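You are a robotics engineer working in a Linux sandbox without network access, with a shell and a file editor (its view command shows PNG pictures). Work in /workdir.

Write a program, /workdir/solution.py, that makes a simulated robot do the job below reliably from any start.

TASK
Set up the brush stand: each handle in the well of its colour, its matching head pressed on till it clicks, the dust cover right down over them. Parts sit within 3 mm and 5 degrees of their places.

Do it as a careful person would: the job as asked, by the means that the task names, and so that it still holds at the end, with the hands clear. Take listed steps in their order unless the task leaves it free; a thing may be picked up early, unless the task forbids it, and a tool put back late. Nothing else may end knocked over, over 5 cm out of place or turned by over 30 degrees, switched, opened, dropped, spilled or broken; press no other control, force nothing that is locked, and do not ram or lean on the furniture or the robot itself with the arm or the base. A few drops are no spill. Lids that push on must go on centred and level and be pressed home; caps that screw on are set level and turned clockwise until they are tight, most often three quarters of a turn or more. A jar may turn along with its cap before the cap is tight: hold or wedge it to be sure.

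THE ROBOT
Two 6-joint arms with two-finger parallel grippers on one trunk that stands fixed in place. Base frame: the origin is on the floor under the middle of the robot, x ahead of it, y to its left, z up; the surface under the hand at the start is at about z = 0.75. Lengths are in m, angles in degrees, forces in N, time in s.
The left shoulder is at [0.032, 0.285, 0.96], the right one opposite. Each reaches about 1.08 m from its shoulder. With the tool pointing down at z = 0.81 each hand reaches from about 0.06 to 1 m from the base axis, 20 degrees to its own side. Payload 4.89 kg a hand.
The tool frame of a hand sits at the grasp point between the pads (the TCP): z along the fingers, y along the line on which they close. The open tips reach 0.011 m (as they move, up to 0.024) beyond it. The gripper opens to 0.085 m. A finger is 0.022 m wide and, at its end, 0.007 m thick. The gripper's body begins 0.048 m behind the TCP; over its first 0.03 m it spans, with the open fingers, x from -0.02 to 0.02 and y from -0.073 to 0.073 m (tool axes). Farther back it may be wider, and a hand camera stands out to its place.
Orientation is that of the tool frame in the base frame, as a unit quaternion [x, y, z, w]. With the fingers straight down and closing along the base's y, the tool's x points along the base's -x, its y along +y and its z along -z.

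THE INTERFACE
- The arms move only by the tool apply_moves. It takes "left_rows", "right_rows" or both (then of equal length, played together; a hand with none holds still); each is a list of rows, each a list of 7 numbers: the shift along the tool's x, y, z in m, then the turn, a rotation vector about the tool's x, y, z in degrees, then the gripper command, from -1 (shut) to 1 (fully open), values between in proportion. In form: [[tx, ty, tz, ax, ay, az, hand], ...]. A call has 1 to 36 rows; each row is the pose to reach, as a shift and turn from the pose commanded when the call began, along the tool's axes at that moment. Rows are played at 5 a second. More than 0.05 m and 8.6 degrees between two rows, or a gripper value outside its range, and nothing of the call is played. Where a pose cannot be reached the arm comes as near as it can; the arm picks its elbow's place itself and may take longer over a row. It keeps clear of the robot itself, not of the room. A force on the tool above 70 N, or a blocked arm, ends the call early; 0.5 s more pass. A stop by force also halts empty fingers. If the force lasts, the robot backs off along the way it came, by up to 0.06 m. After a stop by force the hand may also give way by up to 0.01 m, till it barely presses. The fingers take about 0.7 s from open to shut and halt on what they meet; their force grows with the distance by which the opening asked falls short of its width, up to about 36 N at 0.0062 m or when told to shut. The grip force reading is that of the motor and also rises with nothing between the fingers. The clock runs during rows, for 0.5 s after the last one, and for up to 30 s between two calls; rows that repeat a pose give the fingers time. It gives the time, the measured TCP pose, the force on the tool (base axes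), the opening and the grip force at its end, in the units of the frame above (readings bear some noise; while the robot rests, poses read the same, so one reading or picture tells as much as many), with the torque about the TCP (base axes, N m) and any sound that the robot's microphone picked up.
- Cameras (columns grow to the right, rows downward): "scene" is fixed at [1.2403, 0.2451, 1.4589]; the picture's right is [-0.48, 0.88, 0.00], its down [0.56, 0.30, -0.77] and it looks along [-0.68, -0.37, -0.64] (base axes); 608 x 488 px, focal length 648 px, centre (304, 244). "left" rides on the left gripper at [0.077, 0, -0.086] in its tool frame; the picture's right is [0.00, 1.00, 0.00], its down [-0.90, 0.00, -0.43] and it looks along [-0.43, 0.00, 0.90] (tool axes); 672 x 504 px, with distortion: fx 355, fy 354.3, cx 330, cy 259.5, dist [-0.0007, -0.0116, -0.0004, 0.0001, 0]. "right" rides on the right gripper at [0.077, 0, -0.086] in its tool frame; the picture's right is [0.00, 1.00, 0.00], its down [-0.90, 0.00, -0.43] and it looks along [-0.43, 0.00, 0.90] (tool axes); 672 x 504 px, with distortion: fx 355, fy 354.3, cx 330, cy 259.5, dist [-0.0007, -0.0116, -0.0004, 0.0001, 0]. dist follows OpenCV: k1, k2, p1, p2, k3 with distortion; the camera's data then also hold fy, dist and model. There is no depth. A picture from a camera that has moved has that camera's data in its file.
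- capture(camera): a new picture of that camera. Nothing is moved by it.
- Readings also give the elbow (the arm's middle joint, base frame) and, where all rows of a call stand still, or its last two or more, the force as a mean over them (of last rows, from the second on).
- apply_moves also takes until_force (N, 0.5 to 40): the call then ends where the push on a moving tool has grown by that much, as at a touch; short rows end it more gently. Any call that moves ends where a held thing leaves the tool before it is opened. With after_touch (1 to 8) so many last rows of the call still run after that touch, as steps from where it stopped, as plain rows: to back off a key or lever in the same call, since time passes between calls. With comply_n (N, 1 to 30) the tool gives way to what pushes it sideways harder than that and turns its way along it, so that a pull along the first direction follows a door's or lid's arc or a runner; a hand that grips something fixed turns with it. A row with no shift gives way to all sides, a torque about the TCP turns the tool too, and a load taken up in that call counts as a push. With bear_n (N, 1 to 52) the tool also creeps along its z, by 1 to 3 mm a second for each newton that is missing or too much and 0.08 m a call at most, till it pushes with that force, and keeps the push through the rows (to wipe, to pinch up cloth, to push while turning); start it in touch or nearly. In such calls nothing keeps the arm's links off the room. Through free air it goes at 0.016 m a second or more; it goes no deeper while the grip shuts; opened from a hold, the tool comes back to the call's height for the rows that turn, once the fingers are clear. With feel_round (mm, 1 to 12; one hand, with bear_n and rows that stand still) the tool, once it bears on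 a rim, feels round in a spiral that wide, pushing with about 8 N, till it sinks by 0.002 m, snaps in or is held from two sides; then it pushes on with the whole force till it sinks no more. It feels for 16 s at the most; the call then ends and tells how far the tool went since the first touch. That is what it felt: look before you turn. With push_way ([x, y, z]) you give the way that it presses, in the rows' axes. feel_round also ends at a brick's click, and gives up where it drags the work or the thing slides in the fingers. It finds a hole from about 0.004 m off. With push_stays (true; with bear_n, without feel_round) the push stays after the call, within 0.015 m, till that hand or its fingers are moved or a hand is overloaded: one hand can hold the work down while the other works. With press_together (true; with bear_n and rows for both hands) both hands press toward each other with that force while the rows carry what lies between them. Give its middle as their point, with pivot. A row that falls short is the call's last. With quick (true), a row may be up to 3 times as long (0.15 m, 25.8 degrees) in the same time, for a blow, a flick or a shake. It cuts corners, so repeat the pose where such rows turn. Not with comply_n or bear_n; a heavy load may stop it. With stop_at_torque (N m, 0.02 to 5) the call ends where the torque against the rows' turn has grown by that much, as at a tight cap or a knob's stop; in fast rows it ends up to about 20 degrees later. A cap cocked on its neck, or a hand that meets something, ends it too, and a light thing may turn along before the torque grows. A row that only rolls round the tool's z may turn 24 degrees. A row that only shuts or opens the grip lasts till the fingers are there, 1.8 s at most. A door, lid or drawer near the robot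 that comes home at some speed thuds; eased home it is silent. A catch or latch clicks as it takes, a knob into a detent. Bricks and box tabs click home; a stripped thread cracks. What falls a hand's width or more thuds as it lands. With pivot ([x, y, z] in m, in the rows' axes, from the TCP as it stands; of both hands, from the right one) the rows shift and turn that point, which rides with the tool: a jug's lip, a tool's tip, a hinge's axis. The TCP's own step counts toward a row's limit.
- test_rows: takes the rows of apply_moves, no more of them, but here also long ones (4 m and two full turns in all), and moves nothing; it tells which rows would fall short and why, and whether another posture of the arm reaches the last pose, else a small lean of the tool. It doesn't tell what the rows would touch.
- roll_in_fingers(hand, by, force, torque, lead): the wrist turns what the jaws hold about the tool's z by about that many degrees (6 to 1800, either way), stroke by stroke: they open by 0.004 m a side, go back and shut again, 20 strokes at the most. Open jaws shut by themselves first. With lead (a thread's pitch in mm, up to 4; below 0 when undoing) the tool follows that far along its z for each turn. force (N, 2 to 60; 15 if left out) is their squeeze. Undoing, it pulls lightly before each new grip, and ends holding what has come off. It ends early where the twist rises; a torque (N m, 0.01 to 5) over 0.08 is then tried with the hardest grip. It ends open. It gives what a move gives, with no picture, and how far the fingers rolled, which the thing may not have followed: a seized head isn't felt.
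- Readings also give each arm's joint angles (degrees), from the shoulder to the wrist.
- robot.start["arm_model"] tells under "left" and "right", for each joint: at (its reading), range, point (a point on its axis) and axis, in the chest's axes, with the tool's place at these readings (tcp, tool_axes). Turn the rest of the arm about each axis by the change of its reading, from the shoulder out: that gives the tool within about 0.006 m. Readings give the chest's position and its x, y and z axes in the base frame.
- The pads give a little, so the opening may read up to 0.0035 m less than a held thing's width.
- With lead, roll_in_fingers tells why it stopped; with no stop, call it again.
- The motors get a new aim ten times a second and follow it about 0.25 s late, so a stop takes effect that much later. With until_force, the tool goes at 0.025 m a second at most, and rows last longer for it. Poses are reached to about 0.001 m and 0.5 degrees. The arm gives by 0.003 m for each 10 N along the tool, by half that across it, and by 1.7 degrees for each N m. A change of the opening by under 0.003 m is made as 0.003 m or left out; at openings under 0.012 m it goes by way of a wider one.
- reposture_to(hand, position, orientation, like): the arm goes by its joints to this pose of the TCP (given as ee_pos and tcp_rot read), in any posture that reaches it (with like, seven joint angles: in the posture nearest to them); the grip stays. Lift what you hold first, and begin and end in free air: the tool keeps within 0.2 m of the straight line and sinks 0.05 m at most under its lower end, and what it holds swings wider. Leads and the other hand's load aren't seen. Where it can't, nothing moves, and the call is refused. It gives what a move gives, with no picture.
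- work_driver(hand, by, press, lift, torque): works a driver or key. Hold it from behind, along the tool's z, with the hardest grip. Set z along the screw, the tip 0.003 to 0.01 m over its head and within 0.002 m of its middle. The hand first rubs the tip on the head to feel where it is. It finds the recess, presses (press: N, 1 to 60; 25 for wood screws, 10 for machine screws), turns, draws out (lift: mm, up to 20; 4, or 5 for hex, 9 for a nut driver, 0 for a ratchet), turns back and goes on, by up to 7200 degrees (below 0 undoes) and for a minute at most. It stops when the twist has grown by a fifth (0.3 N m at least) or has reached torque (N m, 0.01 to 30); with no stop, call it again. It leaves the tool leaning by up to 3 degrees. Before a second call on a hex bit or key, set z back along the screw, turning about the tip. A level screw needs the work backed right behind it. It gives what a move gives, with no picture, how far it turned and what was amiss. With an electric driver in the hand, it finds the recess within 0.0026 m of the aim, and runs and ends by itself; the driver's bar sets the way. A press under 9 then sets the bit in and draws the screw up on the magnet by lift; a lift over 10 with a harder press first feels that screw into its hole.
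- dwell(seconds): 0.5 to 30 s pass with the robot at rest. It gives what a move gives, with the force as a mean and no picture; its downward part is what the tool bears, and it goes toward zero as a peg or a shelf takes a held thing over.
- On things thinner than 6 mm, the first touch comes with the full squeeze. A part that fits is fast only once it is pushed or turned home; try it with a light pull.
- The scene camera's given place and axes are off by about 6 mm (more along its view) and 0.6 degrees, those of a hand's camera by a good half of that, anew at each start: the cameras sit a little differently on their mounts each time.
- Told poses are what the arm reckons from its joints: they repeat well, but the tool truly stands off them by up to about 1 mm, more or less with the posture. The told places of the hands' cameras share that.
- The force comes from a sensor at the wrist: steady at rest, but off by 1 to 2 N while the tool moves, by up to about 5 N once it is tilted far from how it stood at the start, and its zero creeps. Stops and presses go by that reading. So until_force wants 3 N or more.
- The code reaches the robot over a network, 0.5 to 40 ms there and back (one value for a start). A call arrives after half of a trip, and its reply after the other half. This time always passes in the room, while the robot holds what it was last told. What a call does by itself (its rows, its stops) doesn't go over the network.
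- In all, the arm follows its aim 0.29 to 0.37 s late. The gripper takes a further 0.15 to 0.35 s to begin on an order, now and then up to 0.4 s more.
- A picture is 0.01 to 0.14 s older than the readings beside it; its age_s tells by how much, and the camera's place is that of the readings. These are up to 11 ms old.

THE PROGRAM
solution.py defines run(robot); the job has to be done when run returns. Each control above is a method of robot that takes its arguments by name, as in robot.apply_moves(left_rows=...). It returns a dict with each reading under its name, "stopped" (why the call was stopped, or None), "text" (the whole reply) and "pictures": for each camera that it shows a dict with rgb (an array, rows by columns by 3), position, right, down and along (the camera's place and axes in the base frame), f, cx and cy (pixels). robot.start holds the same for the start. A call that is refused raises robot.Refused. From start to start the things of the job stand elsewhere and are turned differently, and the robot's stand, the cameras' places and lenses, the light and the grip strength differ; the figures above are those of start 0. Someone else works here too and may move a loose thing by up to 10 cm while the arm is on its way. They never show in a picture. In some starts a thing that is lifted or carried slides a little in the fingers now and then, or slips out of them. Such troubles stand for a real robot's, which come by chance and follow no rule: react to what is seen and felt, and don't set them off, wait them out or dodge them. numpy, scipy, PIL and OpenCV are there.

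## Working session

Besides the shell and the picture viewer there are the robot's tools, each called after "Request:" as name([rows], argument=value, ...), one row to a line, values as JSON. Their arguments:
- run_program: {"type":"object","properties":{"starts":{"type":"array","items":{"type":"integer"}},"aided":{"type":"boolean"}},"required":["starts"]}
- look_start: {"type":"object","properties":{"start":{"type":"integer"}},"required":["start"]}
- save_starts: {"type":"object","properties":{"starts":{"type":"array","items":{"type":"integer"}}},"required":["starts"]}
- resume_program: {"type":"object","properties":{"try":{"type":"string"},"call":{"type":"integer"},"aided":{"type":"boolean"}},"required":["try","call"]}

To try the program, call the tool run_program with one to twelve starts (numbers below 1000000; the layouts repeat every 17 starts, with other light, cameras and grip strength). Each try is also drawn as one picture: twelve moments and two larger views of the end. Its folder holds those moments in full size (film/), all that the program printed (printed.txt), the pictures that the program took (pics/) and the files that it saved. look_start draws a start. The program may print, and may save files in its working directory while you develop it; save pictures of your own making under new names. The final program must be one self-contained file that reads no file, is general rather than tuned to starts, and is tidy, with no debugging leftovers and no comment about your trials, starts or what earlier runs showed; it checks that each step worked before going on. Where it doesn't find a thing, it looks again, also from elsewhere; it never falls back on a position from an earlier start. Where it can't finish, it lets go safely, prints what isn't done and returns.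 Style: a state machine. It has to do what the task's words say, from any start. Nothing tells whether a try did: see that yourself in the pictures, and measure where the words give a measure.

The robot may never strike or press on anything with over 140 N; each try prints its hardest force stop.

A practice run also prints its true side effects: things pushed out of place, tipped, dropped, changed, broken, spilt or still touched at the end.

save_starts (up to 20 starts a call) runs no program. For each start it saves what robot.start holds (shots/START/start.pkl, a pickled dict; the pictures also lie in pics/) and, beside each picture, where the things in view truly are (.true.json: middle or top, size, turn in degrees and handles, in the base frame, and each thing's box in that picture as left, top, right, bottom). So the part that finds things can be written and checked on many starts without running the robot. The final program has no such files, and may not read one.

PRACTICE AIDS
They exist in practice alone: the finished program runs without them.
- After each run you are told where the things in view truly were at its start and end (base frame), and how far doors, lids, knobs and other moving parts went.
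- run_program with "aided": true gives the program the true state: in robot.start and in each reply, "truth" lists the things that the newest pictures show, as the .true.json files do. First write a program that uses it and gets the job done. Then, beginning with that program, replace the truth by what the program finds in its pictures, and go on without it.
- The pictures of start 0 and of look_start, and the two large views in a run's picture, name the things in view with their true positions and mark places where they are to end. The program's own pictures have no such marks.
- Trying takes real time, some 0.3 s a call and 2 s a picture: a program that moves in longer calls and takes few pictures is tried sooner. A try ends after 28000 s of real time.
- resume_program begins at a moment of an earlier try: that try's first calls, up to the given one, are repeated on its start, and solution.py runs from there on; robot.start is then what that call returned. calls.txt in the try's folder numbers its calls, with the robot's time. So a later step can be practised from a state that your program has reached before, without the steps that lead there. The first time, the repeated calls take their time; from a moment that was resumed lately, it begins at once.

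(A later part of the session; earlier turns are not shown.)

```bash
cd /workdir/dev; cat p80_job.py
```

```text
# ---------------------------------------------------------------- the job

STAGES = {"handle": list(HANDLES.values()), "head": list(HEADS.values()), "cover": [KNOB]}
PARTS = [shape for stage in STAGES.values() for shape in stage]
STANDING_HEIGHT = {"handle": 0.10, "head": 0.07, "cover": 0.19}
SURVEY_SPOTS = [(-0.07, 0.27), (-0.09, -0.25), (-0.1, -0.42), (-0.12, 0.0), (-0.07, 0.45), (0.0, -0.2), (0.0, 0.15),
                (0.07, -0.06), (0.07, 0.06)]
LEEWAY = 0.04
MOST_STEPS, MOST_SETBACKS, MOST_SETBACKS_WITH_A_PART = 260, 28, 10

# How a part goes in: from how high over its seat, with what play, and how far down it is when it has found the way;
# the doubt in the aim (ahead, aside, at the ends of a turned cover); the force, the step and the number of tries.
Fit = namedtuple("Fit", "entry play sunk doubt force step tries")
FITS = {"handle": Fit(WELL_DEPTH, 0.0013, 0.005, (0.0013, 0.0008, 0.0), 12.0, 0.002, 18),
        "head": Fit(0.0095, 0.0013, 0.0013, (0.0012, 0.0008, 0.0), 6.0, 0.001, 14),
        "cover": Fit(WELL_DEPTH, 0.0011, 0.006, (0.0009, 0.0007, 0.0005), 4.0, 0.002, 16)}


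class Search:
    """Where the way into a seat may be: offsets from the aim, whose odds each miss lowers."""

    def __init__(self, fit):
        self.play = fit.play
        self.spots = np.random.default_rng(0).standard_t(3, (2500, 3)) * fit.doubt
        self.odds = np.ones(len(self.spots))
        self.offset = np.zeros(3)

    def fits(self, offsets):
        ahead, aside, turned = np.moveaxis(np.abs(offsets[..., None, :] - self.spots), -1, 0)
        return 1 - ramp(np.hypot(ahead + turned, aside), 0.6 * self.play, 1.3 * self.play)

    def miss(self, offset):
        self.odds *= 1 - 0.95 * self.fits(offset)
        self.offset = self.spots[np.argmax(self.fits(self.spots[:500]) @ self.odds)]


class Job:
    """The state machine. Each state is a method that does one step, checks it and returns the next state."""

    def __init__(self, robot):
        self.robot = robot
        self.room = Room()
        self.arms = [Arm(robot, hand, self.room) for hand in MIRROR]
        self.part = None
        self.views = []
        self.failed_grasps = []
        self.hints = []
        self.inspected_for = "handle"
        self.stand_refound = False
        self.setbacks = Counter()

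    def run(self):
        state = self.overview
        for _ in range(MOST_STEPS):
            try:
                state = state()
            except (Trouble, self.robot.Refused) as trouble:
                print(f"Setback: {trouble}")
                self.setbacks[self.part] += 1
                state = self.recover
            if state is None:
                return
            if self.setbacks[self.part] > MOST_SETBACKS_WITH_A_PART or self.setbacks.total() > MOST_SETBACKS:
                break
        self.give_up()

    def use(self, arm):
        """Give one arm the room to work in."""
        for other in self.arms:
            if other is not arm:
                other.park()
        self.arm = arm

    def use_arm_near(self, point):
        right, left = self.arms
        self.use(left if point[1] > (0.25 if self.arm is right else -0.05) else right)

    def viewing_yaw(self, point):
        """From which side to look at a point: after each setback, from another."""
        return self.arm.natural_yaw(point) / 2 + (0, 15, -15, 35, -35)[self.setbacks[self.part] % 5]

    def stage(self):
        """The kind of part whose turn it is."""
        return next((shape.kind for shape in PARTS if shape not in self.room.seated), "done")

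    def missing(self):
        return [shape for shape in PARTS if self.room.place_of(shape) is None]

    def waiting(self):
        """The parts whose turn it is and whose places are known."""
        return [shape for shape in STAGES.get(self.stage(), [])
                if shape not in self.room.seated and shape not in self.missing()]

    def notice(self, views, shape):
        """Look for a part in the pictures and note its place; tells whether it was seen."""
        room = self.room
        if shape == KNOB:
            cover = find_cover(views, room.table_z + BOARD_FLOOR + COVER_HEIGHT + KNOB_HEIGHT, room.cover)
            room.cover = cover or room.cover
            return bool(cover)
        rod = search_rod(views, shape, room)
        if rod is None and shape.kind == "head" == self.stage():
            rod = find_on_spigot(views, room.seat(shape))
        if rod is None:
            return False
        exact = measure_rod(views, rod, room.table_z)
        room.rods[shape] = rod = exact or rod
        if shape.kind == "handle" and rod.upright and abs(rod.base[2] - room.table_z - BOARD_FLOOR) < 0.003:
            room.cups[shape] = rod.base
        return bool(exact)

    def notice_board(self, views):
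        room = self.room
        room.board = (room.board and fit_board(views, room.board)) or find_board(views, room.table_z) or room.board

    def look_at_cover(self, top, distance):
        """Look for the cover where its knob's top is thought to be; tells whether it was seen."""
        yaw = self.viewing_yaw(top)
        self.views = self.arm.look(top - 0.011 * UP, [(yaw + 30, 15, distance), (yaw - 30, 28, distance)], KNOB)
        return self.notice(self.views, KNOB)

    def check_hold(self, view, height_felt=False):
        """See how the load sits in the fingers; tells whether its place in them had to be corrected."""
        load = self.arm.load
        if self.part.kind == "head" and swing_in_fingers(view, load.rod.carried(view.position, view.rotation)) > 28:
            raise Trouble(f"the {self.part} has swung round in the fingers")
        return self.part == KNOB and follow_held_cover(view, load, height_felt)

    def lift(self, least):
        """Raise the load by the least height, and right out of the stand if it is in it."""
        arm, room, shape = self.arm, self.room, self.part
        rod = arm.load.rod.carried(arm.aim, arm.aim_rotation)
        way = rod.axis if rod.upright else UP
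        if room.near_stand(rod):
            clear = room.seat(shape).base[2] + HOVER[shape.kind] + arm.load.loose * shape.length
            least = max(least, clear - rod.base[2])
        arm.move(arm.aim + least * way / way[2], step=0.008)

    def lose(self, shape, place):
        """Forget where a part was, and look for it near the place first."""
        self.hints.insert(0, np.array([*place[:2], self.room.table_z + 0.02]))
        self.room.rods.pop(shape, None)
        self.room.seated.pop(shape, None)
        if shape == KNOB:
            self.room.cover = None

    def doubt_neighbours(self, rod):
        """Forget those of a part's neighbours that the pictures do not show."""
        for neighbour in self.room.neighbours(rod):
            if agreement(self.views, neighbour) < 0.3 or not self.room.could_hold(neighbour):
                self.lose(neighbour.shape, neighbour.base)

    # ------------------------------------------------------------ states: looking

    def overview(self):
        """From high up, find the stand and the cover, which is the tallest thing to keep clear of."""
        room = self.room
        room.unseen_height = STANDING_HEIGHT["cover"]
        for x, arm in itertools.product((0.83, 0.93, 0.72), self.arms):
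            self.use(arm)
            views, stand = [], None
            for y in (-0.08, 0.1, -0.25, 0.28):
                views += arm.look(np.array([x, y, TABLE_Z + 0.1]) * MIRROR[arm.hand], [(0, 15, 0.35)])
                if views and not stand and (stand := spot_stand(views[-1], TABLE_Z + STAND_HEIGHT)):
                    room.set_stand(stand)
                    for view in views:
                        view.maps.clear()
                if stand and any(self.notice([view], KNOB) for view in reversed(views)):
                    room.unseen_height = STANDING_HEIGHT["handle"]
                    return self.calibrate
        raise Trouble("the stand and the cover are not in sight")

    def calibrate(self):
        """Learn how each hand's camera is mounted, from the stand's rings; then measure the cover anew."""
        room = self.room
        for arm in self.arms:
            if arm.calibrated:
                continue
            self.use(arm)
            yaw = self.viewing_yaw(room.stand.centre)
            wishes = [(yaw + 55, 15, 0.19), (yaw, -15, 0.19), (yaw - 50, 15, 0.19), (yaw - 10, 50, 0.19),
                      (yaw + 20, 35, 0.19)]
            seen = [(view, stand) for view in arm.look(room.stand.centre + 0.05 * UP, wishes)
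                    if (stand := spot_stand(view, room.stand.centre[2]))]
            sightings = [(view, ring_centres(view, stand)) for view, stand in seen]
            known = any(other.calibrated for other in self.arms)
            stand = None
            if sum(len(centres) >= 3 for _, centres in sightings) >= 3:
                stand = calibrate(arm.camera, sightings, room.stand, 0.0016 if known else 0.2)
            if not stand or any(sighted.colours != stand.colours for _, sighted in seen):
                raise Trouble(f"the {arm.hand} camera's pictures of the stand do not agree")
            room.set_stand(stand)
            arm.calibrated = True
        self.use_arm_near(room.cover.centre)
        if not self.look_at_cover(room.cover.centre, 0.25):
            self.lose(KNOB, room.cover.centre)
        return self.survey

    def survey(self):
        """Look over the table for the missing parts. One that is hidden may show once others are out of the way."""
        room = self.room
        for spot in self.hints[:2] + [room.stand.centre + [x, y, -0.02] for x, y in SURVEY_SPOTS]:
            if not self.missing():
                break
            room.unseen_height = max(STANDING_HEIGHT[shape.kind] for shape in self.missing())
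            self.use_arm_near(spot)
            if not room.cover and self.look_at_cover(spot + COVER_HEIGHT * UP, 0.3):
                room.unseen_height = STANDING_HEIGHT["handle"]
            rods = [shape for shape in self.missing() if shape != KNOB]
            if rods:
                yaw = self.viewing_yaw(spot)
                views = self.arm.look(spot, [(yaw + 30, 35, 0.28), (yaw, 5, 0.28), (yaw - 30, 35, 0.28)])
                for shape in rods:
                    self.notice(views, shape)
                if not room.board:
                    self.notice_board(views)
        self.hints = self.hints if self.missing() else []
        if not self.missing() or (room.cover and self.waiting()):
            room.unseen_height = 0.0
            return self.choose
        if any(room.cover_hinders(hint, 0.2) for hint in self.hints):
            return self.make_room
        self.setbacks[self.part] += 1
        raise Trouble("not in sight: " + ", ".join(map(str, self.missing())))

    def choose(self):
        """Pick the next part and the arm for it. Each stage begins with an inspection of what is done."""
        room = self.room
        for shape in filter(room.is_home, self.waiting()):
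            room.set_seated(shape)
        waiting = self.waiting()
        if room.cover_in_the_way():
            waiting = [KNOB]
        elif self.inspected_for != self.stage():
            return self.inspect
        elif not waiting:
            return self.finish if self.stage() == "done" else self.survey
        if self.stage() == "handle":
            waiting.sort(key=lambda shape: np.linalg.norm(room.place_of(shape).base - room.stand.centre))
        best = (np.inf, waiting[self.setbacks.total() % len(waiting)], None)
        for (order, shape), arm in itertools.product(enumerate(waiting), self.arms):
            cost = 0.6 * order + 0.6 * self.setbacks[shape] + 0.4 * (arm is not self.arm)
            if cost < best[0] and (grasp := plan_grasp(arm.hand, room, room.place_of(shape), self.failed_grasps)):
                best = min(best, (cost + grasp.cost, shape, arm), key=lambda option: option[0])
        _, self.part, arm = best
        rod = room.place_of(self.part)
        awkward = arm is None or (self.setbacks[self.part] > 3 and not rod.upright)
        if awkward and self.part != KNOB and room.cover_hinders(rod.at(rod.shape.length / 2), 0.1):
            return self.make_room
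        if arm is None and not room.leeway:
            room.leeway = LEEWAY
            return self.choose
        self.use(arm or min(self.arms, key=lambda arm: plan_stroke(arm.hand, room, rod).cost))
        return self.locate

    def make_room(self):
        """The cover hides a part or keeps the hand from it: see that there is bare table to set it aside on."""
        room, place = self.room, self.room.cover_aside()
        along, across = np.meshgrid(np.linspace(-0.11, 0.11, 111), np.linspace(-0.04, 0.04, 41))
        ground = place.at(along, across, -COVER_HEIGHT - KNOB_HEIGHT)
        self.use_arm_near(place.centre)
        views = self.arm.look(ground.mean(axis=(0, 1)), [(self.viewing_yaw(place.centre), 5, 0.35)])
        if not any(looks_bare(view, ground) for view in views):
            raise Trouble("there is no free place for the cover")
        room.cover_wanted_aside, room.unseen_height = True, 0.0
        return self.choose

    def locate(self):
        """Look closely at the part and at what lies around it."""
        room, arm, shape = self.room, self.arm, self.part
        rod = room.place_of(shape)
        if shape == KNOB:
            seen = self.look_at_cover(room.cover.centre, 0.23)
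        else:
            target = rod.at(shape.body_end * (0.75 if shape.kind == "handle" else 0.5))
            yaw = self.viewing_yaw(target)
            wishes = ([(yaw + 35, 40, 0.19), (yaw - 35, 40, 0.19)] if rod.upright else
                      [(yaw + 50, 20, 0.17), (yaw, -10, 0.17), (yaw - 50, 20, 0.17)])
            self.views = arm.look(target, wishes, shape)
            seen = self.notice(self.views, shape)
        if not seen:
            self.lose(shape, rod.base)
            raise Trouble(f"the {shape} is not where it was seen")
        for neighbour in room.neighbours(rod):
            self.notice(self.views, neighbour.shape)
        if not rod.upright:
            self.notice_board(self.views)
        if np.linalg.norm(room.place_of(shape).base - rod.base) > 0.03 or room.is_home(shape):
            return self.choose
        return self.take

    def inspect(self):
        """Check that the stand, and every part that was put in place, stands there."""
        room, arm = self.room, self.arm
        if KNOB in room.seated:
            del room.seated[KNOB]
            if not self.look_at_cover(room.cover.centre, 0.23):
                self.lose(KNOB, room.stand.centre)
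                raise Trouble("the cover is not on the stand")
            room.set_stand(fit_stand(self.views, room.stand) or room.stand)
            if not room.is_home(KNOB):
                raise Trouble("the cover is not right down")
            room.set_seated(KNOB)
        else:
            yaw = self.viewing_yaw(room.stand.centre)
            wishes = [(yaw + 30, 40, 0.21), (yaw, 28, 0.23), (yaw - 30, 40, 0.21)]
            views = arm.look(room.stand.centre + 0.035 * UP, wishes)
            stand = fit_stand(views, room.stand)
            if not stand:
                return self.refind_stand
            room.set_stand(stand)
            for shape in room.topmost():
                seat = room.seat(shape)
                rod = measure_rod(views, seat, room.table_z)
                error = rod.at(shape.body_end) - seat.at(shape.body_end) if rod else None
                if rod is None or np.linalg.norm(error) > 0.003:
                    self.lose(shape, seat.base)
                    raise Trouble(f"the {shape} is not in its place")
                if shape.kind == "handle":
                    room.seated[shape] = room.seated[shape] + 0.5 * error * [1, 1, 0]
        self.inspected_for = self.stage()
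        return self.choose

    def refind_stand(self):
        """The stand has been moved: find it again."""
        room, arm = self.room, self.arm
        yaw = self.viewing_yaw(room.stand.centre)
        for wishes in ([(yaw, -10, 0.3), (yaw + 30, 5, 0.3)], [(yaw - 30, 15, 0.35), (yaw, 28, 0.35)]):
            views = arm.look(room.stand.centre, wishes)
            for view in views:
                stand = find_stand(view, room.stand.centre[2], 4)
                if stand and stand.colours == room.stand.colours and (stand := fit_stand(views, stand)):
                    room.set_stand(stand)
                    self.stand_refound = True
                    return self.carry if arm.load else self.choose
        raise Trouble("the stand is not in sight")

    # ------------------------------------------------------------ states: handling

    def take(self):
        """Close the fingers on the part and lift it."""
        room, arm, shape = self.room, self.arm, self.part
        rod = room.place_of(shape)
        grasp = plan_grasp(arm.hand, room, rod, self.failed_grasps)
        if grasp is None:
            return self.dislodge
        self.failed_grasps.append(grasp)
        back = -APPROACH * grasp.rotation[:, 2]
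        arm.travel(grasp.position + back, grasp.rotation, grasp.opening)
        view = arm.view()
        if has_left(view, rod, room.things(shape)):
            raise Trouble(f"the {shape} has been moved")
        self.notice(self.views + [view], shape)
        s = (grasp.position - rod.base) @ rod.axis - 0.01
        shift, rod = room.place_of(shape).at(s) - rod.at(s), room.place_of(shape)
        if np.linalg.norm(shift) > 0.004:
            raise Trouble(f"the {shape} is not where it seemed to be")
        if arm.touch(grasp.position + shift, 5.0, 0.005):
            if np.linalg.norm(arm.position - grasp.position - shift) > 0.003:
                raise Trouble(f"the fingers met something on their way to the {shape}")
            arm.move(arm.aim + 0.0007 * UP)
        arm.set_opening(0.0)
        if not -0.0045 < arm.width - grasp.width < 0.0035:
            raise Trouble(f"the fingers closed to {arm.width * 1000:.1f} mm, which is not the {shape}")
        arm.load = load_of(rod, room, arm.position, arm.rotation, arm.width)
        room.pick_up(shape)
        self.failed_grasps.pop()
        if shape.kind == "head" and sits_on(rod, room.seat(shape)):
            return self.press_on
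        arm.load.loose = shape.tuft_radius > 0.01 and not grasp.final
        self.lift(LIFT[shape.kind])
        self.stand_refound = False
        return self.carry if grasp.final else self.lay_down

    def dislodge(self):
        """Roll or push a part that the fingers do not fit around away from what it lies against."""
        arm, rod = self.arm, self.room.place_of(self.part)
        stroke = plan_stroke(arm.hand, self.room, rod)
        if rod.upright or not np.isfinite(stroke.cost):
            self.doubt_neighbours(rod)
            raise Trouble(f"the {arm.hand} hand has no way to take the {self.part}")
        self.setbacks[self.part] += 1
        arm.travel(stroke.position + 0.02 * UP, stroke.rotation, 0.0)
        touched = arm.touch(stroke.position - (0.007 if stroke.on_top else 0.002) * UP, 4.0, 0.001)
        if not stroke.on_top:
            arm.move(arm.aim + 0.0007 * UP * touched)
            arm.touch(arm.aim + stroke.way, 7.0, 0.003)
        elif touched:
            arm.move(arm.aim - 0.0015 * UP)
            arm.move(arm.aim + stroke.way, step=0.002)
        else:
            raise Trouble(f"the fingertips did not meet the {self.part}")
        arm.move(arm.aim + 0.004 * UP, step=0.001)
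        arm.move(arm.aim + 0.03 * UP)
        rod.base = rod.base + stroke.shift
        return self.locate

    def carry(self):
        """Bring the part over its seat, and see that the stand is still there."""
        room, arm, shape = self.room, self.arm, self.part
        cost, seat, side = plan_placing(arm.hand, room, arm.load)
        if not np.isfinite(cost):
            return self.lay_down
        arm.travel(*carrying_poses(arm.load, seat.base + HOVER[shape.kind] * UP, UP, side))
        view = arm.view()
        self.check_hold(view)
        stand = fit_stand([view], room.stand)
        if not stand:
            return self.put_in if self.stand_refound or shape == KNOB else self.refind_stand
        moved = np.linalg.norm(stand.wells() - room.stand.wells(), axis=1).max()
        steepness = unit(view.eye - stand.centre)[2]
        if moved * steepness > 0.0013 or (shape.kind == "handle" and steepness > 0.5):
            room.set_stand(stand)
        return self.carry if moved > 0.004 and moved * steepness > 0.0013 else self.put_in

    def put_in(self):
        """Lower the part, feeling for the way in, and press it home."""
        room, arm, shape = self.room, self.arm, self.part
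        load, fit, seat = arm.load, FITS[shape.kind], room.seat(shape)
        yaw = azimuth(arm.aim_rotation @ load.side)
        yaw += wrap(room.stand.yaw - yaw, 180) * (shape == KNOB)
        ways, half_length = heading(yaw + np.array([-90.0, 0.0])), COVER_SIZE[0] / 2
        search = Search(fit)
        for _ in range(fit.tries):
            side = heading(yaw + np.degrees(search.offset[2] / half_length))
            position, rotation = carrying_poses(load, seat.base + search.offset[:2] @ ways, UP, side)
            arm.move(np.array([*position[:2], arm.aim[2]]), rotation)
            arm.snaps = 0
            if not arm.touch(position - 0.009 * UP, fit.force, fit.step):
                raise Trouble(f"the {shape} finds no seat")
            over_rim = (arm.position - position)[2] - fit.entry
            if over_rim < -fit.sunk and self.press_home(position):
                room.set_seated(shape)
                return self.let_go
            if over_rim > 0.014:
                raise Trouble(f"the {shape} meets something over its seat")
            if over_rim > 0.0018:
                load.slide_down(over_rim)
                search = Search(fit)
            else:
                turned = np.radians(wrap(azimuth(arm.rotation @ load.side) - yaw)) * half_length * (shape == KNOB)
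                search.miss(np.array([*ways @ (arm.position + arm.rotation @ load.foot() - seat.base), turned]))
            arm.move(np.array([*arm.aim[:2], position[2] + fit.entry + max(over_rim, 0) + 0.006]))
            if self.check_hold(arm.view(), height_felt=True):
                search = Search(fit)
        raise Trouble(f"the {shape} does not go in")

    def press_home(self, aim):
        """Push a part that has found its way in; tells whether it is home."""
        arm = self.arm
        if self.part.kind == "head":
            for force in (22.0, 32.0):
                if not arm.snaps:
                    arm.touch(aim - 0.02 * UP, force, 0.001)
            return arm.snaps > 0
        if (arm.position - aim)[2] > 0.003:
            arm.touch(aim - 0.009 * UP, 14.0, 0.002)
        return self.part.kind == "handle" or (arm.position - aim)[2] < 0.015

    def press_on(self):
        """Set straight and press home a head that sits loosely or askew on its handle; then have it inspected."""
        arm, seat = self.arm, self.room.seat(self.part)
        height = arm.load.rod.carried(arm.aim, arm.aim_rotation).base[2] - seat.base[2]
        side = heading(azimuth(arm.aim_rotation @ arm.load.side))
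        position, rotation = carrying_poses(arm.load, seat.base, UP, side)
        arm.move(position + height * UP, rotation, step=0.002)
        arm.snaps = 0
        self.press_home(position)
        self.room.set_seated(self.part)
        self.inspected_for = None
        return self.let_go

    def lay_down(self):
        """Put the part down where it is easy to take again."""
        arm = self.arm
        self.setbacks[self.part] += 1
        cost, place, side = plan_laying(arm.hand, self.room, arm.load)
        if not np.isfinite(cost):
            raise Trouble(f"no free spot for the {self.part}")
        position, rotation = carrying_poses(arm.load, place.base, place.axis, side)
        arm.travel(position + 0.04 * UP, rotation)
        if arm.touch(position - 0.006 * UP, 4.0, 0.002):
            arm.move(arm.aim + 0.0005 * UP)
        return self.let_go

    def let_go(self):
        """Open the fingers and draw them back."""
        arm = self.arm
        self.room.put_down(arm.load, arm.position, arm.rotation)
        width, arm.load, self.room.leeway = arm.load.width, None, 0.0
        arm.set_opening(width + 2 * FINGER_GAP + 0.001)
        arm.move(arm.aim - APPROACH * arm.aim_rotation[:, 2], step=0.01)
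        return self.choose

    # ------------------------------------------------------------ states: trouble and the end

    def recover(self):
        """Get the hand into a known state, then go on with whatever is next."""
        arm = self.arm
        if arm.load:
            self.inspected_for = None
            if arm.holds():
                arm.load.loose = self.part.kind == "head" and self.room.over_stand(arm.position)
                self.lift(0.02)
                return self.lay_down
            self.lose(self.part, arm.position)
            arm.load = None
        if arm.opening == 0:
            arm.set_opening(arm.width + 2 * FINGER_GAP)
        if clearance(self.room.solids(), *arm.balls(arm.aim, arm.aim_rotation)) < 0.015:
            arm.move(arm.aim - 0.03 * arm.aim_rotation[:, 2], step=0.01)
        if not all(other.calibrated for other in self.arms):
            return self.overview
        return self.survey

    def give_up(self):
        """Put down what is held, clear the hands and say what is left."""
        try:
            if self.arm.load and self.arm.holds():
                self.lay_down()
                self.let_go()
            for arm in self.arms:
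                arm.park()
        except (Trouble, self.robot.Refused) as trouble:
            print(f"Could not clear the hands: {trouble}")
        left = [str(shape) for shape in PARTS if shape not in self.room.seated]
        print("Not in place: " + ", ".join(left) if left else "All is in place, but not checked.")

    def finish(self):
        for arm in self.arms:
            arm.park()
        print("The brush stand is set up.")


def run(robot):
    Job(robot).run()
```

```bash
cd /workdir/dev; cat p40_rods.py
```

```text
# ---------------------------------------------------------------- finding handles and heads

def facing(eye, bases, axes, s):
    """For rods seen from the eye: the way across them toward the eye, the way to their side, and how side-on."""
    sight = unit(eye - bases - s * axes)
    side = np.cross(axes, sight)
    side_on = np.linalg.norm(side, axis=-1)
    side = unit(side)
    return np.cross(side, axes), side, side_on


def behind_tuft(eye, points, shape, bases, axes):
    """Whether a head's own bristles stand between the eye and the points."""
    if not shape.tuft_radius:
        return np.zeros(points.shape[:-1], bool)
    way, to_tuft = unit(eye - points), bases + axes * (shape.length - shape.tuft_radius) - points
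    return (dot(way, to_tuft)[..., 0] > 0) & (np.linalg.norm(np.cross(way, to_tuft), axis=-1) < shape.tuft_radius)


def likeness(views, shape, bases, axes):
    """For each supposed place of a rod, how well the pictures show it there: up to 1.

    Of a standing handle only the upper half counts."""
    bases, axes, r, end = bases[:, None], axes[:, None], shape.radius, shape.body_end
    body = [(s, angle, r) for s in np.linspace(0.002, end - 0.002, 4) for angle in (-45, 0, 45)]
    gold = [(s, angle, min(r, shape.gold_radius)) for s in (end + 0.003, end + 0.008) for angle in (-25, 25)]
    beside = [(s, angle, r + 0.003) for s in np.linspace(0.002, end, 4) for angle in (-90, 90)]
    beyond = [(shape.gold_end + 0.005, angle, r) for angle in (-30, 0, 30)]
    if shape.kind == "head":
        beyond += [(-0.006, angle, r) for angle in (-60, 60, 0)]
    s, angle, radius = np.array(body + gold + beside + beyond).T[..., None]
    body, gold, beside, beyond = np.split(np.arange(len(s)), np.cumsum([len(body), len(gold), len(beside)]))
    if shape.kind == "handle":
        s = np.where((axes[..., 2:] > 0.9) & (s < end), (s + end) / 2, s)
    scores, weights = [], []
    for view in views:
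        toward, side, side_on = facing(view.eye, bases, axes, end / 2)
        points = bases + s * axes + radius * (np.cos(np.radians(angle)) * toward + np.sin(np.radians(angle)) * side)
        pixels = view.project(points)
        seen = (sample(view.free(), pixels) > 0.99) & ~behind_tuft(view.eye, points, shape, bases, axes)

        def share(colour, group):
            values = sample(view.mask(colour), pixels[:, group]) * seen[:, group]
            return values.sum(axis=1) / np.maximum(seen[:, group].sum(axis=1), 1)

        capped = 0.25 * share("yellow", gold) + 0.15 * (share("gold", gold) - share("gold", body))
        scores.append(share(shape.colour, body) * (0.6 + capped)
                      - 0.6 * share(shape.colour, beside) - 0.4 * share(shape.colour, beyond))
        weights.append(seen[:, body].mean(axis=1) * ramp(side_on[:, 0], 0.25, 0.7))
    weights = np.array(weights) * (0.4 + np.clip(scores, 0, 1))
    return (np.array(scores) * weights).sum(axis=0) / np.maximum(weights.sum(axis=0), 1.2)


def resting_guesses(view, pixel, shape, room):
    """Ways in which a rod may stand, lie or lean, given the pixel of the middle of its coloured body."""
    bases, axes, table_z, high = [], [], room.table_z, STAND_HEIGHT + shape.radius
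    heights = [shape.radius + 0.001, 0.016, 0.027] + [high] * room.over_stand(view.at_height(pixel, table_z + high)[0])
    if shape.kind == "head":
        standing = [(0.0, 0.008), (0.008, 0.008)]
        lying = itertools.product(heights, (-25, 0, 15, 35, 55), range(0, 360, 20))
    else:
        standing = itertools.product((0.008, 0.012), (0.045, 0.052, 0.06))
        lying = itertools.product(heights, range(-60, 61, 15), range(0, 360, 10))
    for floor, middle in standing:
        bases.append(view.at_height(pixel, table_z + floor + middle)[0] - middle * UP)
        axes.append(UP)
    heights, rises, yaws = np.array(list(lying)).T
    rises, ray = np.radians(rises)[:, None], view.rays(pixel)[0]
    leaning = heading(yaws) * np.cos(rises) + UP * np.sin(rises)
    heights = table_z + heights[:, None] + shape.body_end / 2 * np.maximum(np.abs(np.sin(rises)) - 0.1, 0)
    middles = view.eye + ray * (heights - view.eye[2]) / min(ray[2], -1e-3)
    return np.concatenate([bases, middles - leaning * shape.body_end / 2]), np.concatenate([axes, leaning])


def polish(views, rod, spread=0.003):
    """The most alike place of a rod near the given one, and its likeness."""
    random, shape, half = np.random.default_rng(0), rod.shape, rod.shape.body_end / 2
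    middle, axis = rod.at(half), rod.axis
    for sigma in spread * 0.7 ** np.arange(6):
        middles = middle + random.normal(0, sigma, (120, 3))
        axes = unit(axis + random.normal(0, sigma / (half + 0.015), (120, 3)))
        middles[0], axes[0] = middle, axis
        best = np.argsort(likeness(views, shape, middles - half * axes, axes))[-8:]
        middle, axis = middles[best].mean(axis=0), unit(axes[best].mean(axis=0))
    rod = Rod(shape, middle - half * axis, axis)
    return rod, float(likeness(views, shape, rod.base[None], axis[None])[0])


def second_best(scores):
    """What two pictures agree on, where there are two."""
    return sorted(scores)[-2:][0]


def agreement(views, rod):
    return second_best([likeness([view, view], rod.shape, rod.base[None], rod.axis[None])[0] for view in views])


def search_rod(views, shape, room):
    """The best match for a rod, where it was last seen or else anywhere in the pictures, or None."""
    last, table_z = room.rods.get(shape), room.table_z
    if last:
        rod, score = polish(views, last, 0.002)
        if score > 0.65 and agreement(views, rod) > 0.55 and room.could_hold(rod):
            return rod
    seeds = [(1.0, last)] if last else []
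    for view in views:
        for pixel, area in view.blobs(shape.colour, 15):
            distance = np.linalg.norm(view.at_height(pixel, table_z + 0.01)[0] - view.eye)
            full = 2 * shape.radius * (shape.body_end + shape.radius) * (view.focal[0] / distance) ** 2
            if distance < 0.45 and 0.1 < area / full < 3.5:
                bases, axes = resting_guesses(view, pixel, shape, room)
                scores = likeness(views, shape, bases, axes)
                kinds = np.digitize(np.abs(axes[:, 2]), (0.3, 0.99))
                for kind in range(3):
                    best = np.argmax(np.where(kinds == kind, scores, -1))
                    seeds.append((scores[best], Rod(shape, bases[best], axes[best])))
    seeds.sort(key=lambda seed: -seed[0])
    found = [polish(views, rod) for score, rod in seeds[:10] if score > 0.15]
    found = [(rod, score) for rod, score in found
             if score > 0.55 and agreement(views, rod) > 0.42 and room.could_hold(rod)]
    return max(found, key=lambda pair: pair[1], default=[None])[0]


def sits_on(head, seat):
    """Whether a head sits on its own handle, be it loosely or askew."""
    error = head.base - seat.base
    return head.axis[2] > 0.7 and -0.003 < error[2] < 0.012 and np.hypot(*error[:2]) < 0.006


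def find_on_spigot(views, seat):
    """A head on its own handle, or None."""
    guesses = [Rod(seat.shape, seat.at(0.004), axis) for axis in [UP, *unit(UP + 0.3 * heading(np.arange(4) * 90.0))]]
    found = [polish(views, guess) for guess in guesses]
    found = [(rod, score) for rod, score in found if score > 0.55 and sits_on(rod, seat)]
    return max(found, key=lambda pair: pair[1], default=[None])[0]


def outline_plan(shape, first):
    """What makes up a rod's outline from s = first on.

    Sides are (s from, s to, radius from, radius to, colour); ends are (s, radius, way, is a free end, colour)."""
    r, end, own = shape.radius, shape.body_end, shape.colour
    sides = [(first + 0.002, end - 0.0015, r, r, own)]
    if shape.kind == "head":
        radii = np.interp([0.2, 0.8], [0, 1], [r, shape.gold_radius])
        sides.append((end + 0.002, shape.gold_end - 0.002, *radii, "yellow"))
        ends = [(0.0, r, -1, True, own), (shape.gold_end if own == "yellow" else end, r, 1, False, own)]
    else:
        sides.append((end + 0.003, shape.gold_end - 0.0015, shape.gold_radius, shape.gold_radius, "yellow"))
        ends = [(0.0006, r - 0.001, -1, True, own), (shape.gold_end - 0.0005, 0.0033, 1, True, "yellow")]
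        ends += [(end, shape.gold_radius, 1, False, own)] * (own != "yellow")
    return sides, [item for item in ends if item[0] >= first]


def first_seen(rod):
    """From where on a rod shows: the foot of a standing handle is hidden in its cup or well."""
    return 0.036 * (rod.shape.kind == "handle" and rod.upright)


def rod_outline(view, rod, first):
    """Points on a rod's outline in a picture, with their tangents, outward ways and colours."""
    toward, side, side_on = facing(view.eye, rod.base, rod.axis, (first + rod.shape.body_end) / 2)
    distance = max(np.linalg.norm(np.cross(view.eye - rod.base, rod.axis)), 0.02)
    sides, ends = outline_plan(rod.shape, first)
    pieces = []
    for (s0, s1, r0, r1, colour), sign in itertools.product(sides, (-1, 1)):
        out = unit(sign * side + r0 / distance * toward)
        for part in np.linspace(0, 1, int(np.clip((s1 - s0) / 0.0013, 3, 16))):
            pieces.append((rod.at(s0 + part * (s1 - s0)) + (r0 + part * (r1 - r0)) * out, rod.axis, out, colour))
    for s, radius, way, free, colour in ends:
        face_shows = free and (view.eye - rod.at(s)) @ rod.axis * way > 0
        for angle in np.radians(np.linspace(-55, 55, 9)):
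            out = np.cos(angle) * toward * (-1 if face_shows else 1) + np.sin(angle) * side
            pieces.append((rod.at(s) + radius * out, np.cross(rod.axis, out), way * rod.axis, colour))
    points, tangents, outward, colours = map(np.array, zip(*pieces))
    seen = ~behind_tuft(view.eye, points, rod.shape, rod.base, rod.axis) & (side_on > 0.3)
    return points[seen], tangents[seen], outward[seen], colours[seen]


def rod_edges(view, rod, first, reach):
    """The points of a rod's outline that the picture shows clearly, with their edge pixels and normals."""
    points, tangents, outward, colours = rod_outline(view, rod, first)
    if len(points) < 6:
        return None
    pixels, normals = outline_normals(view, points, tangents, outward)
    edges, good = pixels.copy(), sample(view.free(), pixels) > 0.99
    for colour in set(colours):
        part = colours == colour
        edges[part], fall = find_edges(view.strength(colour), pixels[part], normals[part], reach)
        good[part] &= (fall > 0.02) & (sample(view.mask(colour), edges[part] - 2.5 * normals[part]) > 0.5)
    return points[good], edges[good], normals[good]


def fit_rod(views, rod, first=0.0, slack=(0.01, 0.01, 0.01, 1.0, 1.0)):
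    """Move a rod until its outline (from s = first on) lies on the pictures' edges.

    slack is the doubt in the given place (across, across, along) and lean. Gives the rod and the doubt that is
    left in its place, or None where the edges are not there."""
    half, origin, frame = (first + rod.shape.body_end) / 2, rod, frame_along(rod.axis)

    def posed(x):
        axis = unit(origin.axis + frame[:, :2] @ x[3:5])
        return Rod(origin.shape, origin.at(half) + frame @ x[:3] - half * axis, axis)

    def misfit(x):
        moved = posed(x)
        swing = Rot.from_rotvec(np.cross(rod.axis, moved.axis)).as_matrix()
        errors = [dot(view.project(moved.base + (points - rod.base) @ swing.T) - edges, normals)[:, 0] + x[5]
                  for view, (points, edges, normals) in found]
        return np.concatenate(errors + [1.5 * x[:5] / slack, 3 * x[5:]])

    def soft(squares):
        """Cauchy's loss for the edges, plain squares for the priors."""
        loss = np.stack([np.log1p(squares), 1 / (1 + squares), -1 / (1 + squares) ** 2])
        loss[:, -6:] = squares[-6:], np.ones(6), np.zeros(6)
        return loss

    x = np.zeros(6)
    for reach in (7, 4, 2.5):
        found = [(view, edges) for view in views if (edges := rod_edges(view, rod, first, reach))]
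        if sum(len(edges[0]) for _, edges in found) < 15:
            return None
        fit = least_squares(misfit, x, loss=soft, f_scale=reach / 3.5, x_scale=[1e-3] * 3 + [0.03] * 2 + [1])
        x, rod = fit.x, posed(fit.x)
    if np.mean(np.abs(fit.fun) < 1.0) < 0.6:
        return None
    return rod, float(np.sqrt(np.linalg.eigvalsh(np.linalg.pinv(fit.jac.T @ fit.jac)[:3, :3])[-1]))


def height_over_support(rod, s):
    """How high the axis of a lying rod is, at s, over its lowest point."""
    shape, level = rod.shape, np.hypot(*rod.axis[:2])
    far = (shape.length - shape.tuft_radius, shape.tuft_radius) if shape.tuft_radius else (shape.body_end, shape.radius)
    return rod.at(s)[2] - min(rod.base[2] - shape.radius * level, rod.at(far[0])[2] - far[1])


def right_way_round(views, rod):
    """A yellow rod looks much the same from either end, but its gold piece is the redder one."""
    s, lead = np.linspace(0.002, 0.007, 4)[:, None], 0.0
    for view in views:
        toward, side, _ = facing(view.eye, rod.base, rod.axis, 0.0)
        across = 0.004 * toward + np.outer([-0.002, 0.0, 0.002], side)
        pixels = view.project(rod.at(np.array([s, rod.shape.gold_end - s])) + across)
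        weights = sample(view.mask("yellow") * view.free(), pixels).prod(axis=0)
        lead += np.sum(weights * np.subtract(*sample(view.hsv()[0], pixels)))
    return rod if lead >= 0 else Rod(rod.shape, rod.at(rod.shape.gold_end), -rod.axis)


def measure_rod(views, rod, table_z):
    """The exact place of a resting rod that is roughly known, or None. What nearly stands, stands plumb."""
    if rod.shape.colour == "yellow" and not rod.upright:
        rod = right_way_round(views, rod)
    first = first_seen(rod)
    fit = fit_rod(views, rod, first)
    if fit is None:
        return None
    rod, middle = fit[0], (first + rod.shape.body_end) / 2
    if angle_between(rod.axis, UP) < (6 if rod.shape.kind == "head" else 1.5):
        plumb = Rod(rod.shape, rod.at(middle) - middle * UP, UP)
        return (fit_rod(views, plumb, first, (0.01, 0.01, 0.01, 1e-4, 1e-4)) or fit)[0]
    if not rod.upright:
        gaps = rod.base[2] - height_over_support(rod, 0.0) - table_z - np.array([0.0, BOARD_FLOOR])
        gap = gaps[np.argmin(np.abs(gaps))]
        rod.base = rod.base - (gap < 0.002) * gap * UP
    return rod
```

```bash
cd /workdir/dev; cat p70_plan.py
```

```text
# ---------------------------------------------------------------- choosing how to hold a part

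APPROACH, FINGER_GAP, ROLL, RELAYING_COST = 0.045, 0.004, 0.012, 3.5
LIFT = {"handle": 0.04, "head": 0.025, "cover": 0.025}
HOVER = {"handle": 0.05, "head": 0.035, "cover": 0.158}

# Shut fingertips go from a pose along a way, on top of a rod or behind it, and so shift the rod.
Stroke = namedtuple("Stroke", "cost position rotation way shift on_top")


@dataclass
class Grasp:
    """A tool pose from which to close on a rod. One that is not final only serves to lay the rod down anew."""
    position: np.ndarray
    rotation: np.ndarray
    width: float
    cost: float
    gap: float = FINGER_GAP
    final: bool = True

    @property
    def opening(self):
        return self.width + 2 * self.gap

    def reversed(self):
        """The same hold with the camera on the other side."""
        return replace(self, rotation=self.rotation * [-1, -1, 1])

    def likeness(self, other):
        apart = np.linalg.norm(self.position - other.position) / 0.006
        return np.exp(-apart ** 2 - (np.linalg.norm(self.rotation - other.rotation) / 0.3) ** 2)


def side_grasp(rod, out, lean, bite, s, cost, gap=FINGER_GAP):
    """Fingers that come from the side out, lean degrees off the rod, and end at s, bite beyond its axis."""
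    cos, sin, width = np.cos(np.radians(lean)), np.sin(np.radians(lean)), 2 * rod.shape.radius
    x, z = cos * out - sin * rod.axis, -cos * rod.axis - sin * out
    position = rod.at(s) - (bite - PAD_WIDTH / 2 * abs(cos)) * out - tip_depth(width) * z
    return Grasp(position, np.column_stack([x, np.cross(z, x), z]), width, cost, gap)


def upright_grasps(rod):
    """Heads are held by the sleeve, under their bristles; handles above the depth of the well."""
    lowest, bites, leans = {"handle": (0.044, (0.016,), {35: 0.0, 45: 0.1, 55: 0.3}),
                            "head": (0.002, (0.008, 0.005), {55: 0.0, 62: 0.2, 47: 0.3}),
                            "cover": (0.003, (0.015,), {25: 0.0, 35: 0.1, 45: 0.3, 55: 0.6})}[rod.shape.kind]
    for (lean, cost), yaw, deepest in itertools.product(leans.items(), range(-80, 81, 10), bites):
        out = unit(np.cross(rod.axis, heading(yaw + 90)))
        bite = min(PAD_WIDTH * np.cos(np.radians(lean)) - 0.001, deepest)
        s = lowest + PAD_WIDTH / 2 * np.sin(np.radians(lean))
        yield side_grasp(rod, out, lean, bite, s, cost + abs(yaw) / 300 + 400 * (bites[0] - deepest),
                         FINGER_GAP + 0.003 * (rod.shape == KNOB))


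def tuft_grasps(rod):
    """A standing head from above, by its bristles."""
    shape = rod.shape
    for lean, yaw, aside in itertools.product((0, 15, 30), range(-150, 151, 15), (0.0, -0.005, 0.005)):
        out, bite = unit(np.cross(rod.axis, heading(yaw + 90))), PAD_WIDTH / 2 * np.cos(np.radians(lean)) + aside
        grasp = side_grasp(rod, out, lean, bite, shape.length - shape.tuft_radius - 0.009, 1 + 100 * abs(aside))
        yield replace(grasp, width=2 * shape.tuft_radius)


def lying_grasps(rod, leans, more_places=0):
    """From above, with the fingertips as near to what the rod lies on as they can go.

    Beside the places that suit the seat, more may be spread all along the rod."""
    out = -frame_along(rod.axis)[:, 0]
    if rod.shape.kind == "head":
        places, span = {0.006: 0.0, 0.003: 0.2, 0.009: 0.2, 0.0: 0.6}, (-0.005, 0.02)
    else:
        places, span = {0.045: 0.0, 0.054: 0.4, 0.063: 0.8}, (0.005, 0.075)
    places = {**dict.fromkeys(np.linspace(*span, more_places), 0.6), **places}
    for (lean, lean_cost), (s, place_cost), gap in itertools.product(leans.items(), places.items(), (0.004, 0.002)):
        deepest = min(height_over_support(rod, s + 0.009 * np.sign(90 - lean)) - 0.0008, 0.008)
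        for bite in (deepest, 0.0035):
            cost = lean_cost + place_cost + 200 * (FINGER_GAP - gap) + 400 * max(0.0055 - bite, 0)
            yield side_grasp(rod, out, lean, bite, s, cost, gap)


def end_grasps(rod):
    """A lying head between its two ends, for where something stands close beside it."""
    down, length = frame_along(rod.axis)[:, 0], rod.shape.length
    depth = min(height_over_support(rod, 0.0) - 0.0015, height_over_support(rod, length) - 0.0015, 0.005)
    asides = (0.0, -0.004, 0.004, -0.007, 0.007, -0.009, 0.009)
    for aside, skew, lean in itertools.product(asides, (0, -7, 7), (0, -20, 20)):
        rotation = turn(down, skew) @ turn(rod.axis, lean) @ np.column_stack([np.cross(rod.axis, down), rod.axis, down])
        corner = PAD_WIDTH / 2 * abs(rotation[:, 0] @ down) + aside * (rotation[:, 0] @ down)
        bite = max((depth - corner) / (rotation[:, 2] @ down), 0.003)
        position = rod.at(length / 2) + rotation @ [aside, 0.0, bite - tip_depth(length)]
        yield Grasp(position, rotation, length, 1.0 + 80 * abs(aside) + abs(skew) / 25 + abs(lean) / 50)


def shifting_grasps(rod):
    """Holds that serve only to put a part down elsewhere."""
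    if rod.upright:
        return [*upright_grasps(rod), *(tuft_grasps(rod) if rod.shape.kind == "head" else ())]
    grasps = list(lying_grasps(rod, {90: 0.0, 75: 0.1, 105: 0.1, 60: 0.3, 120: 0.3, 42: 0.7, 138: 0.7}, 5))
    if rod.shape.kind == "head":
        grasps += end_grasps(rod)
    return grasps + [grasp.reversed() for grasp in grasps]


def tight_grasps(rod):
    """Holds for a lying rod that is hemmed in: at any gap beside it, or aslant so that it swings into line."""
    grasps = [grasp for grasp in lying_grasps(rod, {90: 0.0}, 36) if grasp.gap < FINGER_GAP]
    for grasp, skew in itertools.product(lying_grasps(rod, {90: 0.0, 65: 0.2, 115: 0.2}, 5), (-35, -18, 18, 35)):
        if grasp.gap == FINGER_GAP:
            tips, swing = grasp.position + tip_depth(grasp.width) * grasp.rotation[:, 2], turn(UP, skew)
            grasps.append(Grasp(tips + swing @ (grasp.position - tips), swing @ grasp.rotation, grasp.width,
                                grasp.cost + abs(skew) / 25, 0.002 + abs(skew) / 3500))
    return grasps + [grasp.reversed() for grasp in grasps]


def load_of(rod, room, position, rotation, width):
    """The rod as it lies in fingers that have closed on it at this pose and drawn it to their middle."""
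    held = rod.relative(position, rotation)
    if abs(held.axis[1]) > 0.7:
        held.base = held.base - held.at(rod.shape.length / 2) * [0, 1, 0]
        side = rotation.T @ np.cross(UP, rod.axis)
    else:
        held = Rod(rod.shape, held.base * [1, 0, 1], unit(held.axis * [1, 0, 1]))
        side = rotation.T @ room.cover.axes()[:, 0] if rod.shape == KNOB else np.array([0.0, 1.0, 0.0])
        side = side if rod.upright else side * np.sign(rotation[:, 1] @ np.cross(UP, rod.axis))
    return Load(held, unit(side - held.axis * (side @ held.axis)), width)


def carrying_poses(load, bases, axes, sides):
    """The tool poses at which the load has these bases, axes and sides."""
    axes, sides = np.broadcast_arrays(axes, sides)
    rotations = (np.stack([sides, np.cross(axes, sides), axes], axis=-1)
                 @ np.stack([load.side, np.cross(load.rod.axis, load.side), load.rod.axis]))
    return bases - rotations @ load.rod.base, rotations


def visit_costs(hand, solids, width, gap, positions, rotations, rise):
    """What it costs to be at poses, to leave them backward with open fingers and straight up with closed ones."""
    backward = positions[:, None] - rotations[:, None, :, 2] * np.array([0.0, 0.005, 0.02, APPROACH])[:, None]
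    upward = positions[:, None] + UP * np.array([0.004, 0.35 * rise, 0.7 * rise, rise])[:, None]
    turns = np.repeat(rotations[:, None], 4, axis=1)
    costs = 2 * np.maximum(posture(hand, backward, turns).strain, posture(hand, upward, turns).strain).max(axis=1)
    for opening, places, first in [(width + 2 * gap, backward, 1), (width + 0.001, upward, 0)]:
        near = np.isfinite(costs)
        if near.any():
            free = clearance(solids, *body_balls(hand, opening, places[near], turns[near]))
            costs[near] += np.where(free.min(axis=1) > 0.0002, 1 - ramp(free[:, first:].min(axis=1), 0, 0.005), np.inf)
    return costs


def plan_standing(hand, room, load, place, yaw):
    """The best way to stand the load in a place that is turned by yaw: its cost, the place and the load's side."""
    shape = load.rod.shape
    yaws = yaw + np.array([0.0, 180.0]) if shape == KNOB else np.arange(10.0, 171.0, 8.0)
    positions, rotations = carrying_poses(load, place.base, UP, heading(yaws))
    solids = room.solids(shape) if shape.kind != "head" else room.solids(shape, HANDLES[shape.colour])
    costs = visit_costs(hand, solids + room.bounds(), load.width, FINGER_GAP, positions, rotations,
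                        HOVER[shape.kind]) + np.abs(wrap(yaws - yaw, 180)) / 150
    return costs.min(), place, heading(yaws[np.argmin(costs)])


def plan_placing(hand, room, load):
    return plan_standing(hand, room, load, room.seat(load.rod.shape), room.stand.yaw)


def free_spots(room, shape):
    """The roomiest spots of the table before the stand, some way apart from one another."""
    landmarks = room.landmarks()
    low, high = landmarks.min(axis=0), landmarks.max(axis=0)
    spots = np.array(list(itertools.product(np.arange(low[0] + 0.03, max(room.stand.centre[0], low[0] + 0.06), 0.02),
                                            np.arange(low[1], high[1], 0.02), [room.table_z + shape.radius])))
    space = np.minimum(distances(room.things(shape), spots), spots[:, 0] - low[0]).clip(max=0.03 + shape.length / 2)
    merit, chosen = space - 0.03 * np.linalg.norm(spots - room.stand.centre, axis=1), []
    for _ in range(6):
        chosen.append(spots[np.argmax(merit)])
        merit = merit - 0.01 * (np.linalg.norm(spots - chosen[-1], axis=1) < 0.05)
        merit[np.all(spots == chosen[-1], axis=1)] = -np.inf
    return np.array(chosen)


def plan_laying(hand, room, load):
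    """Where to put the load down so that it is easy to take again: cost, place and side."""
    shape = load.rod.shape
    if shape == KNOB:
        place = room.cover_aside() if room.cover_wanted_aside else room.cover_home or room.cover
        return plan_standing(hand, room, load, knob_of(place), place.yaw)
    spots, solids = free_spots(room, shape), room.solids(shape) + room.bounds()
    if shape.kind == "head" and abs(load.rod.axis[2]) > 0.85:
        return min((plan_standing(hand, room, load, Rod(shape, spot - shape.radius * UP, UP), 90.0) for spot in spots),
                   key=lambda option: option[0])
    rise = np.arcsin((shape.tuft_radius - shape.radius) / (shape.length - shape.tuft_radius)) * (shape.kind == "head")
    yaws = np.tile(np.arange(0.0, 360.0, 30.0), len(spots))
    axes, sides = heading(yaws) * np.cos(rise) + UP * np.sin(rise), heading(yaws + 90)
    bases = np.repeat(spots, 12, axis=0) - axes * shape.length / 2
    bases[:, 2] = room.table_z + shape.radius
    positions, rotations = carrying_poses(load, bases + 0.012 * UP, axes, sides)
    costs = visit_costs(hand, solids, load.width, FINGER_GAP, positions, rotations, 0.03)
    space = distances(room.things(shape), bases[:, None] + axes[:, None] * np.linspace(0, shape.length, 5)[:, None])
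    costs += 3 * (1 - ramp(space.min(axis=1) - shape.radius, 0.0, 0.02))
    retakes = [next(lying_grasps(Rod(shape, base, axis), {60: 0.0})) for base, axis in zip(bases, axes)]
    positions, rotations = (np.array([getattr(grasp, name) for grasp in retakes]) for name in ("position", "rotation"))
    costs += np.min([visit_costs(other, solids, 0.014, FINGER_GAP, positions + 0.002 * UP, rotations, 0.03)
                     + (other != hand) for other in MIRROR], axis=0) + np.abs(np.abs(wrap(yaws)) - 100) / 200
    best = int(np.argmin(costs))
    return costs[best], Rod(shape, bases[best], axes[best]), sides[best]


def best_grasp(hand, room, rod, grasps, plan_release, failed):
    """The cheapest of the grasps, counting what follows them and their likeness to failed ones, or None."""
    solids = room.solids(rod.shape) + room.bounds()
    for width, gap in {(grasp.width, grasp.gap) for grasp in grasps}:
        alike = [grasp for grasp in grasps if (grasp.width, grasp.gap) == (width, gap)]
        costs = visit_costs(hand, solids, width, gap, np.array([grasp.position for grasp in alike]),
                            np.array([grasp.rotation for grasp in alike]), LIFT[rod.shape.kind])
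        for grasp, cost in zip(alike, costs):
            grasp.cost += cost + 1.5 * sum(grasp.likeness(other) for other in failed)
    best, placing = None, {}
    for grasp in sorted(grasps, key=lambda grasp: grasp.cost):
        if grasp.cost >= (best.cost if best else np.inf):
            break
        load = load_of(rod, room, grasp.position, grasp.rotation, grasp.width)
        key = tuple(np.round([*load.rod.axis, *load.side], 1))
        if key not in placing:
            placing[key] = plan_release(hand, room, load)[0]
        grasp.cost += placing[key]
        if grasp.cost < (best.cost if best else np.inf):
            best = grasp
    return best


def plan_grasp(hand, room, rod, failed):
    """The best grasp, or None."""
    def to_lay_down(grasps):
        grasps = [replace(grasp, cost=grasp.cost + RELAYING_COST, final=False) for grasp in grasps]
        return best_grasp(hand, room, rod, grasps, plan_laying, failed)

    direct = upright_grasps(rod) if rod.upright else lying_grasps(rod, {58: 0.0, 52: 0.2, 65: 0.1, 72: 0.4})
    in_the_way = rod.shape == KNOB and room.cover_in_the_way()
    best = None if in_the_way else best_grasp(hand, room, rod, list(direct), plan_placing, failed)
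    if best and best.cost < RELAYING_COST:
        return best
    best = min(filter(None, [best, to_lay_down(shifting_grasps(rod))]), key=lambda grasp: grasp.cost, default=None)
    return best if best or rod.upright else to_lay_down(tight_grasps(rod))


def rolling_strokes(rod, way):
    """Shut fingertips on a lying rod, leaning back or aside, that roll it the given way."""
    for part, sign, back, aside in itertools.product((0.5, 0.15, 0.85), (1, -1), (0, 12, 24), (0, -20, 20, -40, 40)):
        face = turn(np.cross(UP, way), back) @ np.column_stack([way, np.cross(-UP, way), -UP])
        rotation = face @ turn([1, 0, 0], aside) * [sign, sign, 1]
        contact = rod.at(part * rod.shape.body_end) - rod.shape.radius * face[:, 2]
        position = contact - ROLL / 2 * face[:, 0] - rotation @ [0.0, 0.0075 * np.sign(aside) * sign, tip_depth(0)]
        cost = back / 20 + abs(aside) / 50 + abs(part - 0.5)
        yield Stroke(cost, position, rotation, ROLL * (way + face[:, 0]), ROLL * way, True)


def pushing_strokes(rod, shift):
    """Shut fingertips behind the end of a lying rod, an edge dipping into its groove, that push it lengthwise."""
    way, across = unit(shift), unit(np.cross(UP, shift))
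    end = min(rod.at([0.0, rod.shape.length]), key=lambda point: point @ way)
    tips = np.array(list(itertools.product((-PAD_WIDTH / 2, PAD_WIDTH / 2), (-0.0075, 0.0075), [tip_depth(0)])))
    for yaw, lean, aside in itertools.product(range(0, 360, 45), (0, -30, 30), (0, -12, 12, -25, 25)):
        rotation = turn(way, aside) @ turn(across, lean) @ tool_rotation(azimuth(way) + yaw, 0)
        corners = tips @ rotation.T
        lowest = corners[corners[:, 2] < corners[:, 2].min() + 0.001].mean(axis=0)
        position = end - lowest - (np.max((corners - lowest) @ way) + 0.006) * way
        for height in (0.002, 0.0042):
            cost = (abs(lean) + abs(aside)) / 60 + 200 * height
            yield Stroke(cost, position + height * UP, rotation, shift + 0.006 * way, shift, False)


def plan_stroke(hand, room, rod):
    """How to roll a lying rod into the open, or first to push it out of a groove."""
    def space(shift):
        return distances(things, line + shift + 0.004 * UP).min() - rod.shape.radius

    things, line = room.things(rod.shape), rod.at(np.linspace(0, rod.shape.length, 5))
    side, known = frame_along(rod.axis)[:, 1], room.landmarks()[:, 0]
    plans = [(-300 * min(space(ROLL * way), 0.015), rolling_strokes(rod, way))
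             for way in (side, -side) if space(ROLL * way) > 0.003]
    for way in (np.cross(side, UP), np.cross(UP, side)):
        for shift in np.outer(np.arange(0.02, 0.13, 0.01), way):
            leading = line[np.argmax(line @ way)] + shift
            if space(shift) < -0.002 or not known.min() - 0.015 < leading[0] < known.max() + 0.015:
                break
            if max(space(shift + ROLL * side), space(shift - ROLL * side)) > 0.008:
                plans.append((10 * np.linalg.norm(shift) + 20 * shift[0], pushing_strokes(rod, shift)))
                break
    strokes = [stroke._replace(cost=stroke.cost + cost) for cost, options in plans for stroke in options]
    if not strokes:
        return Stroke(np.inf, *[None] * 5)
    costs, starts, rotations, ways, _, _ = map(np.array, zip(*strokes))
    solids = room.solids(rod.shape) + room.bounds()
    for part in (0.0, 0.5, 1.0):
        costs += visit_costs(hand, solids, 0.0, 0.0, starts + part * ways, rotations, 0.03) / 1.5
    return strokes[np.argmin(costs)]._replace(cost=costs.min())
```

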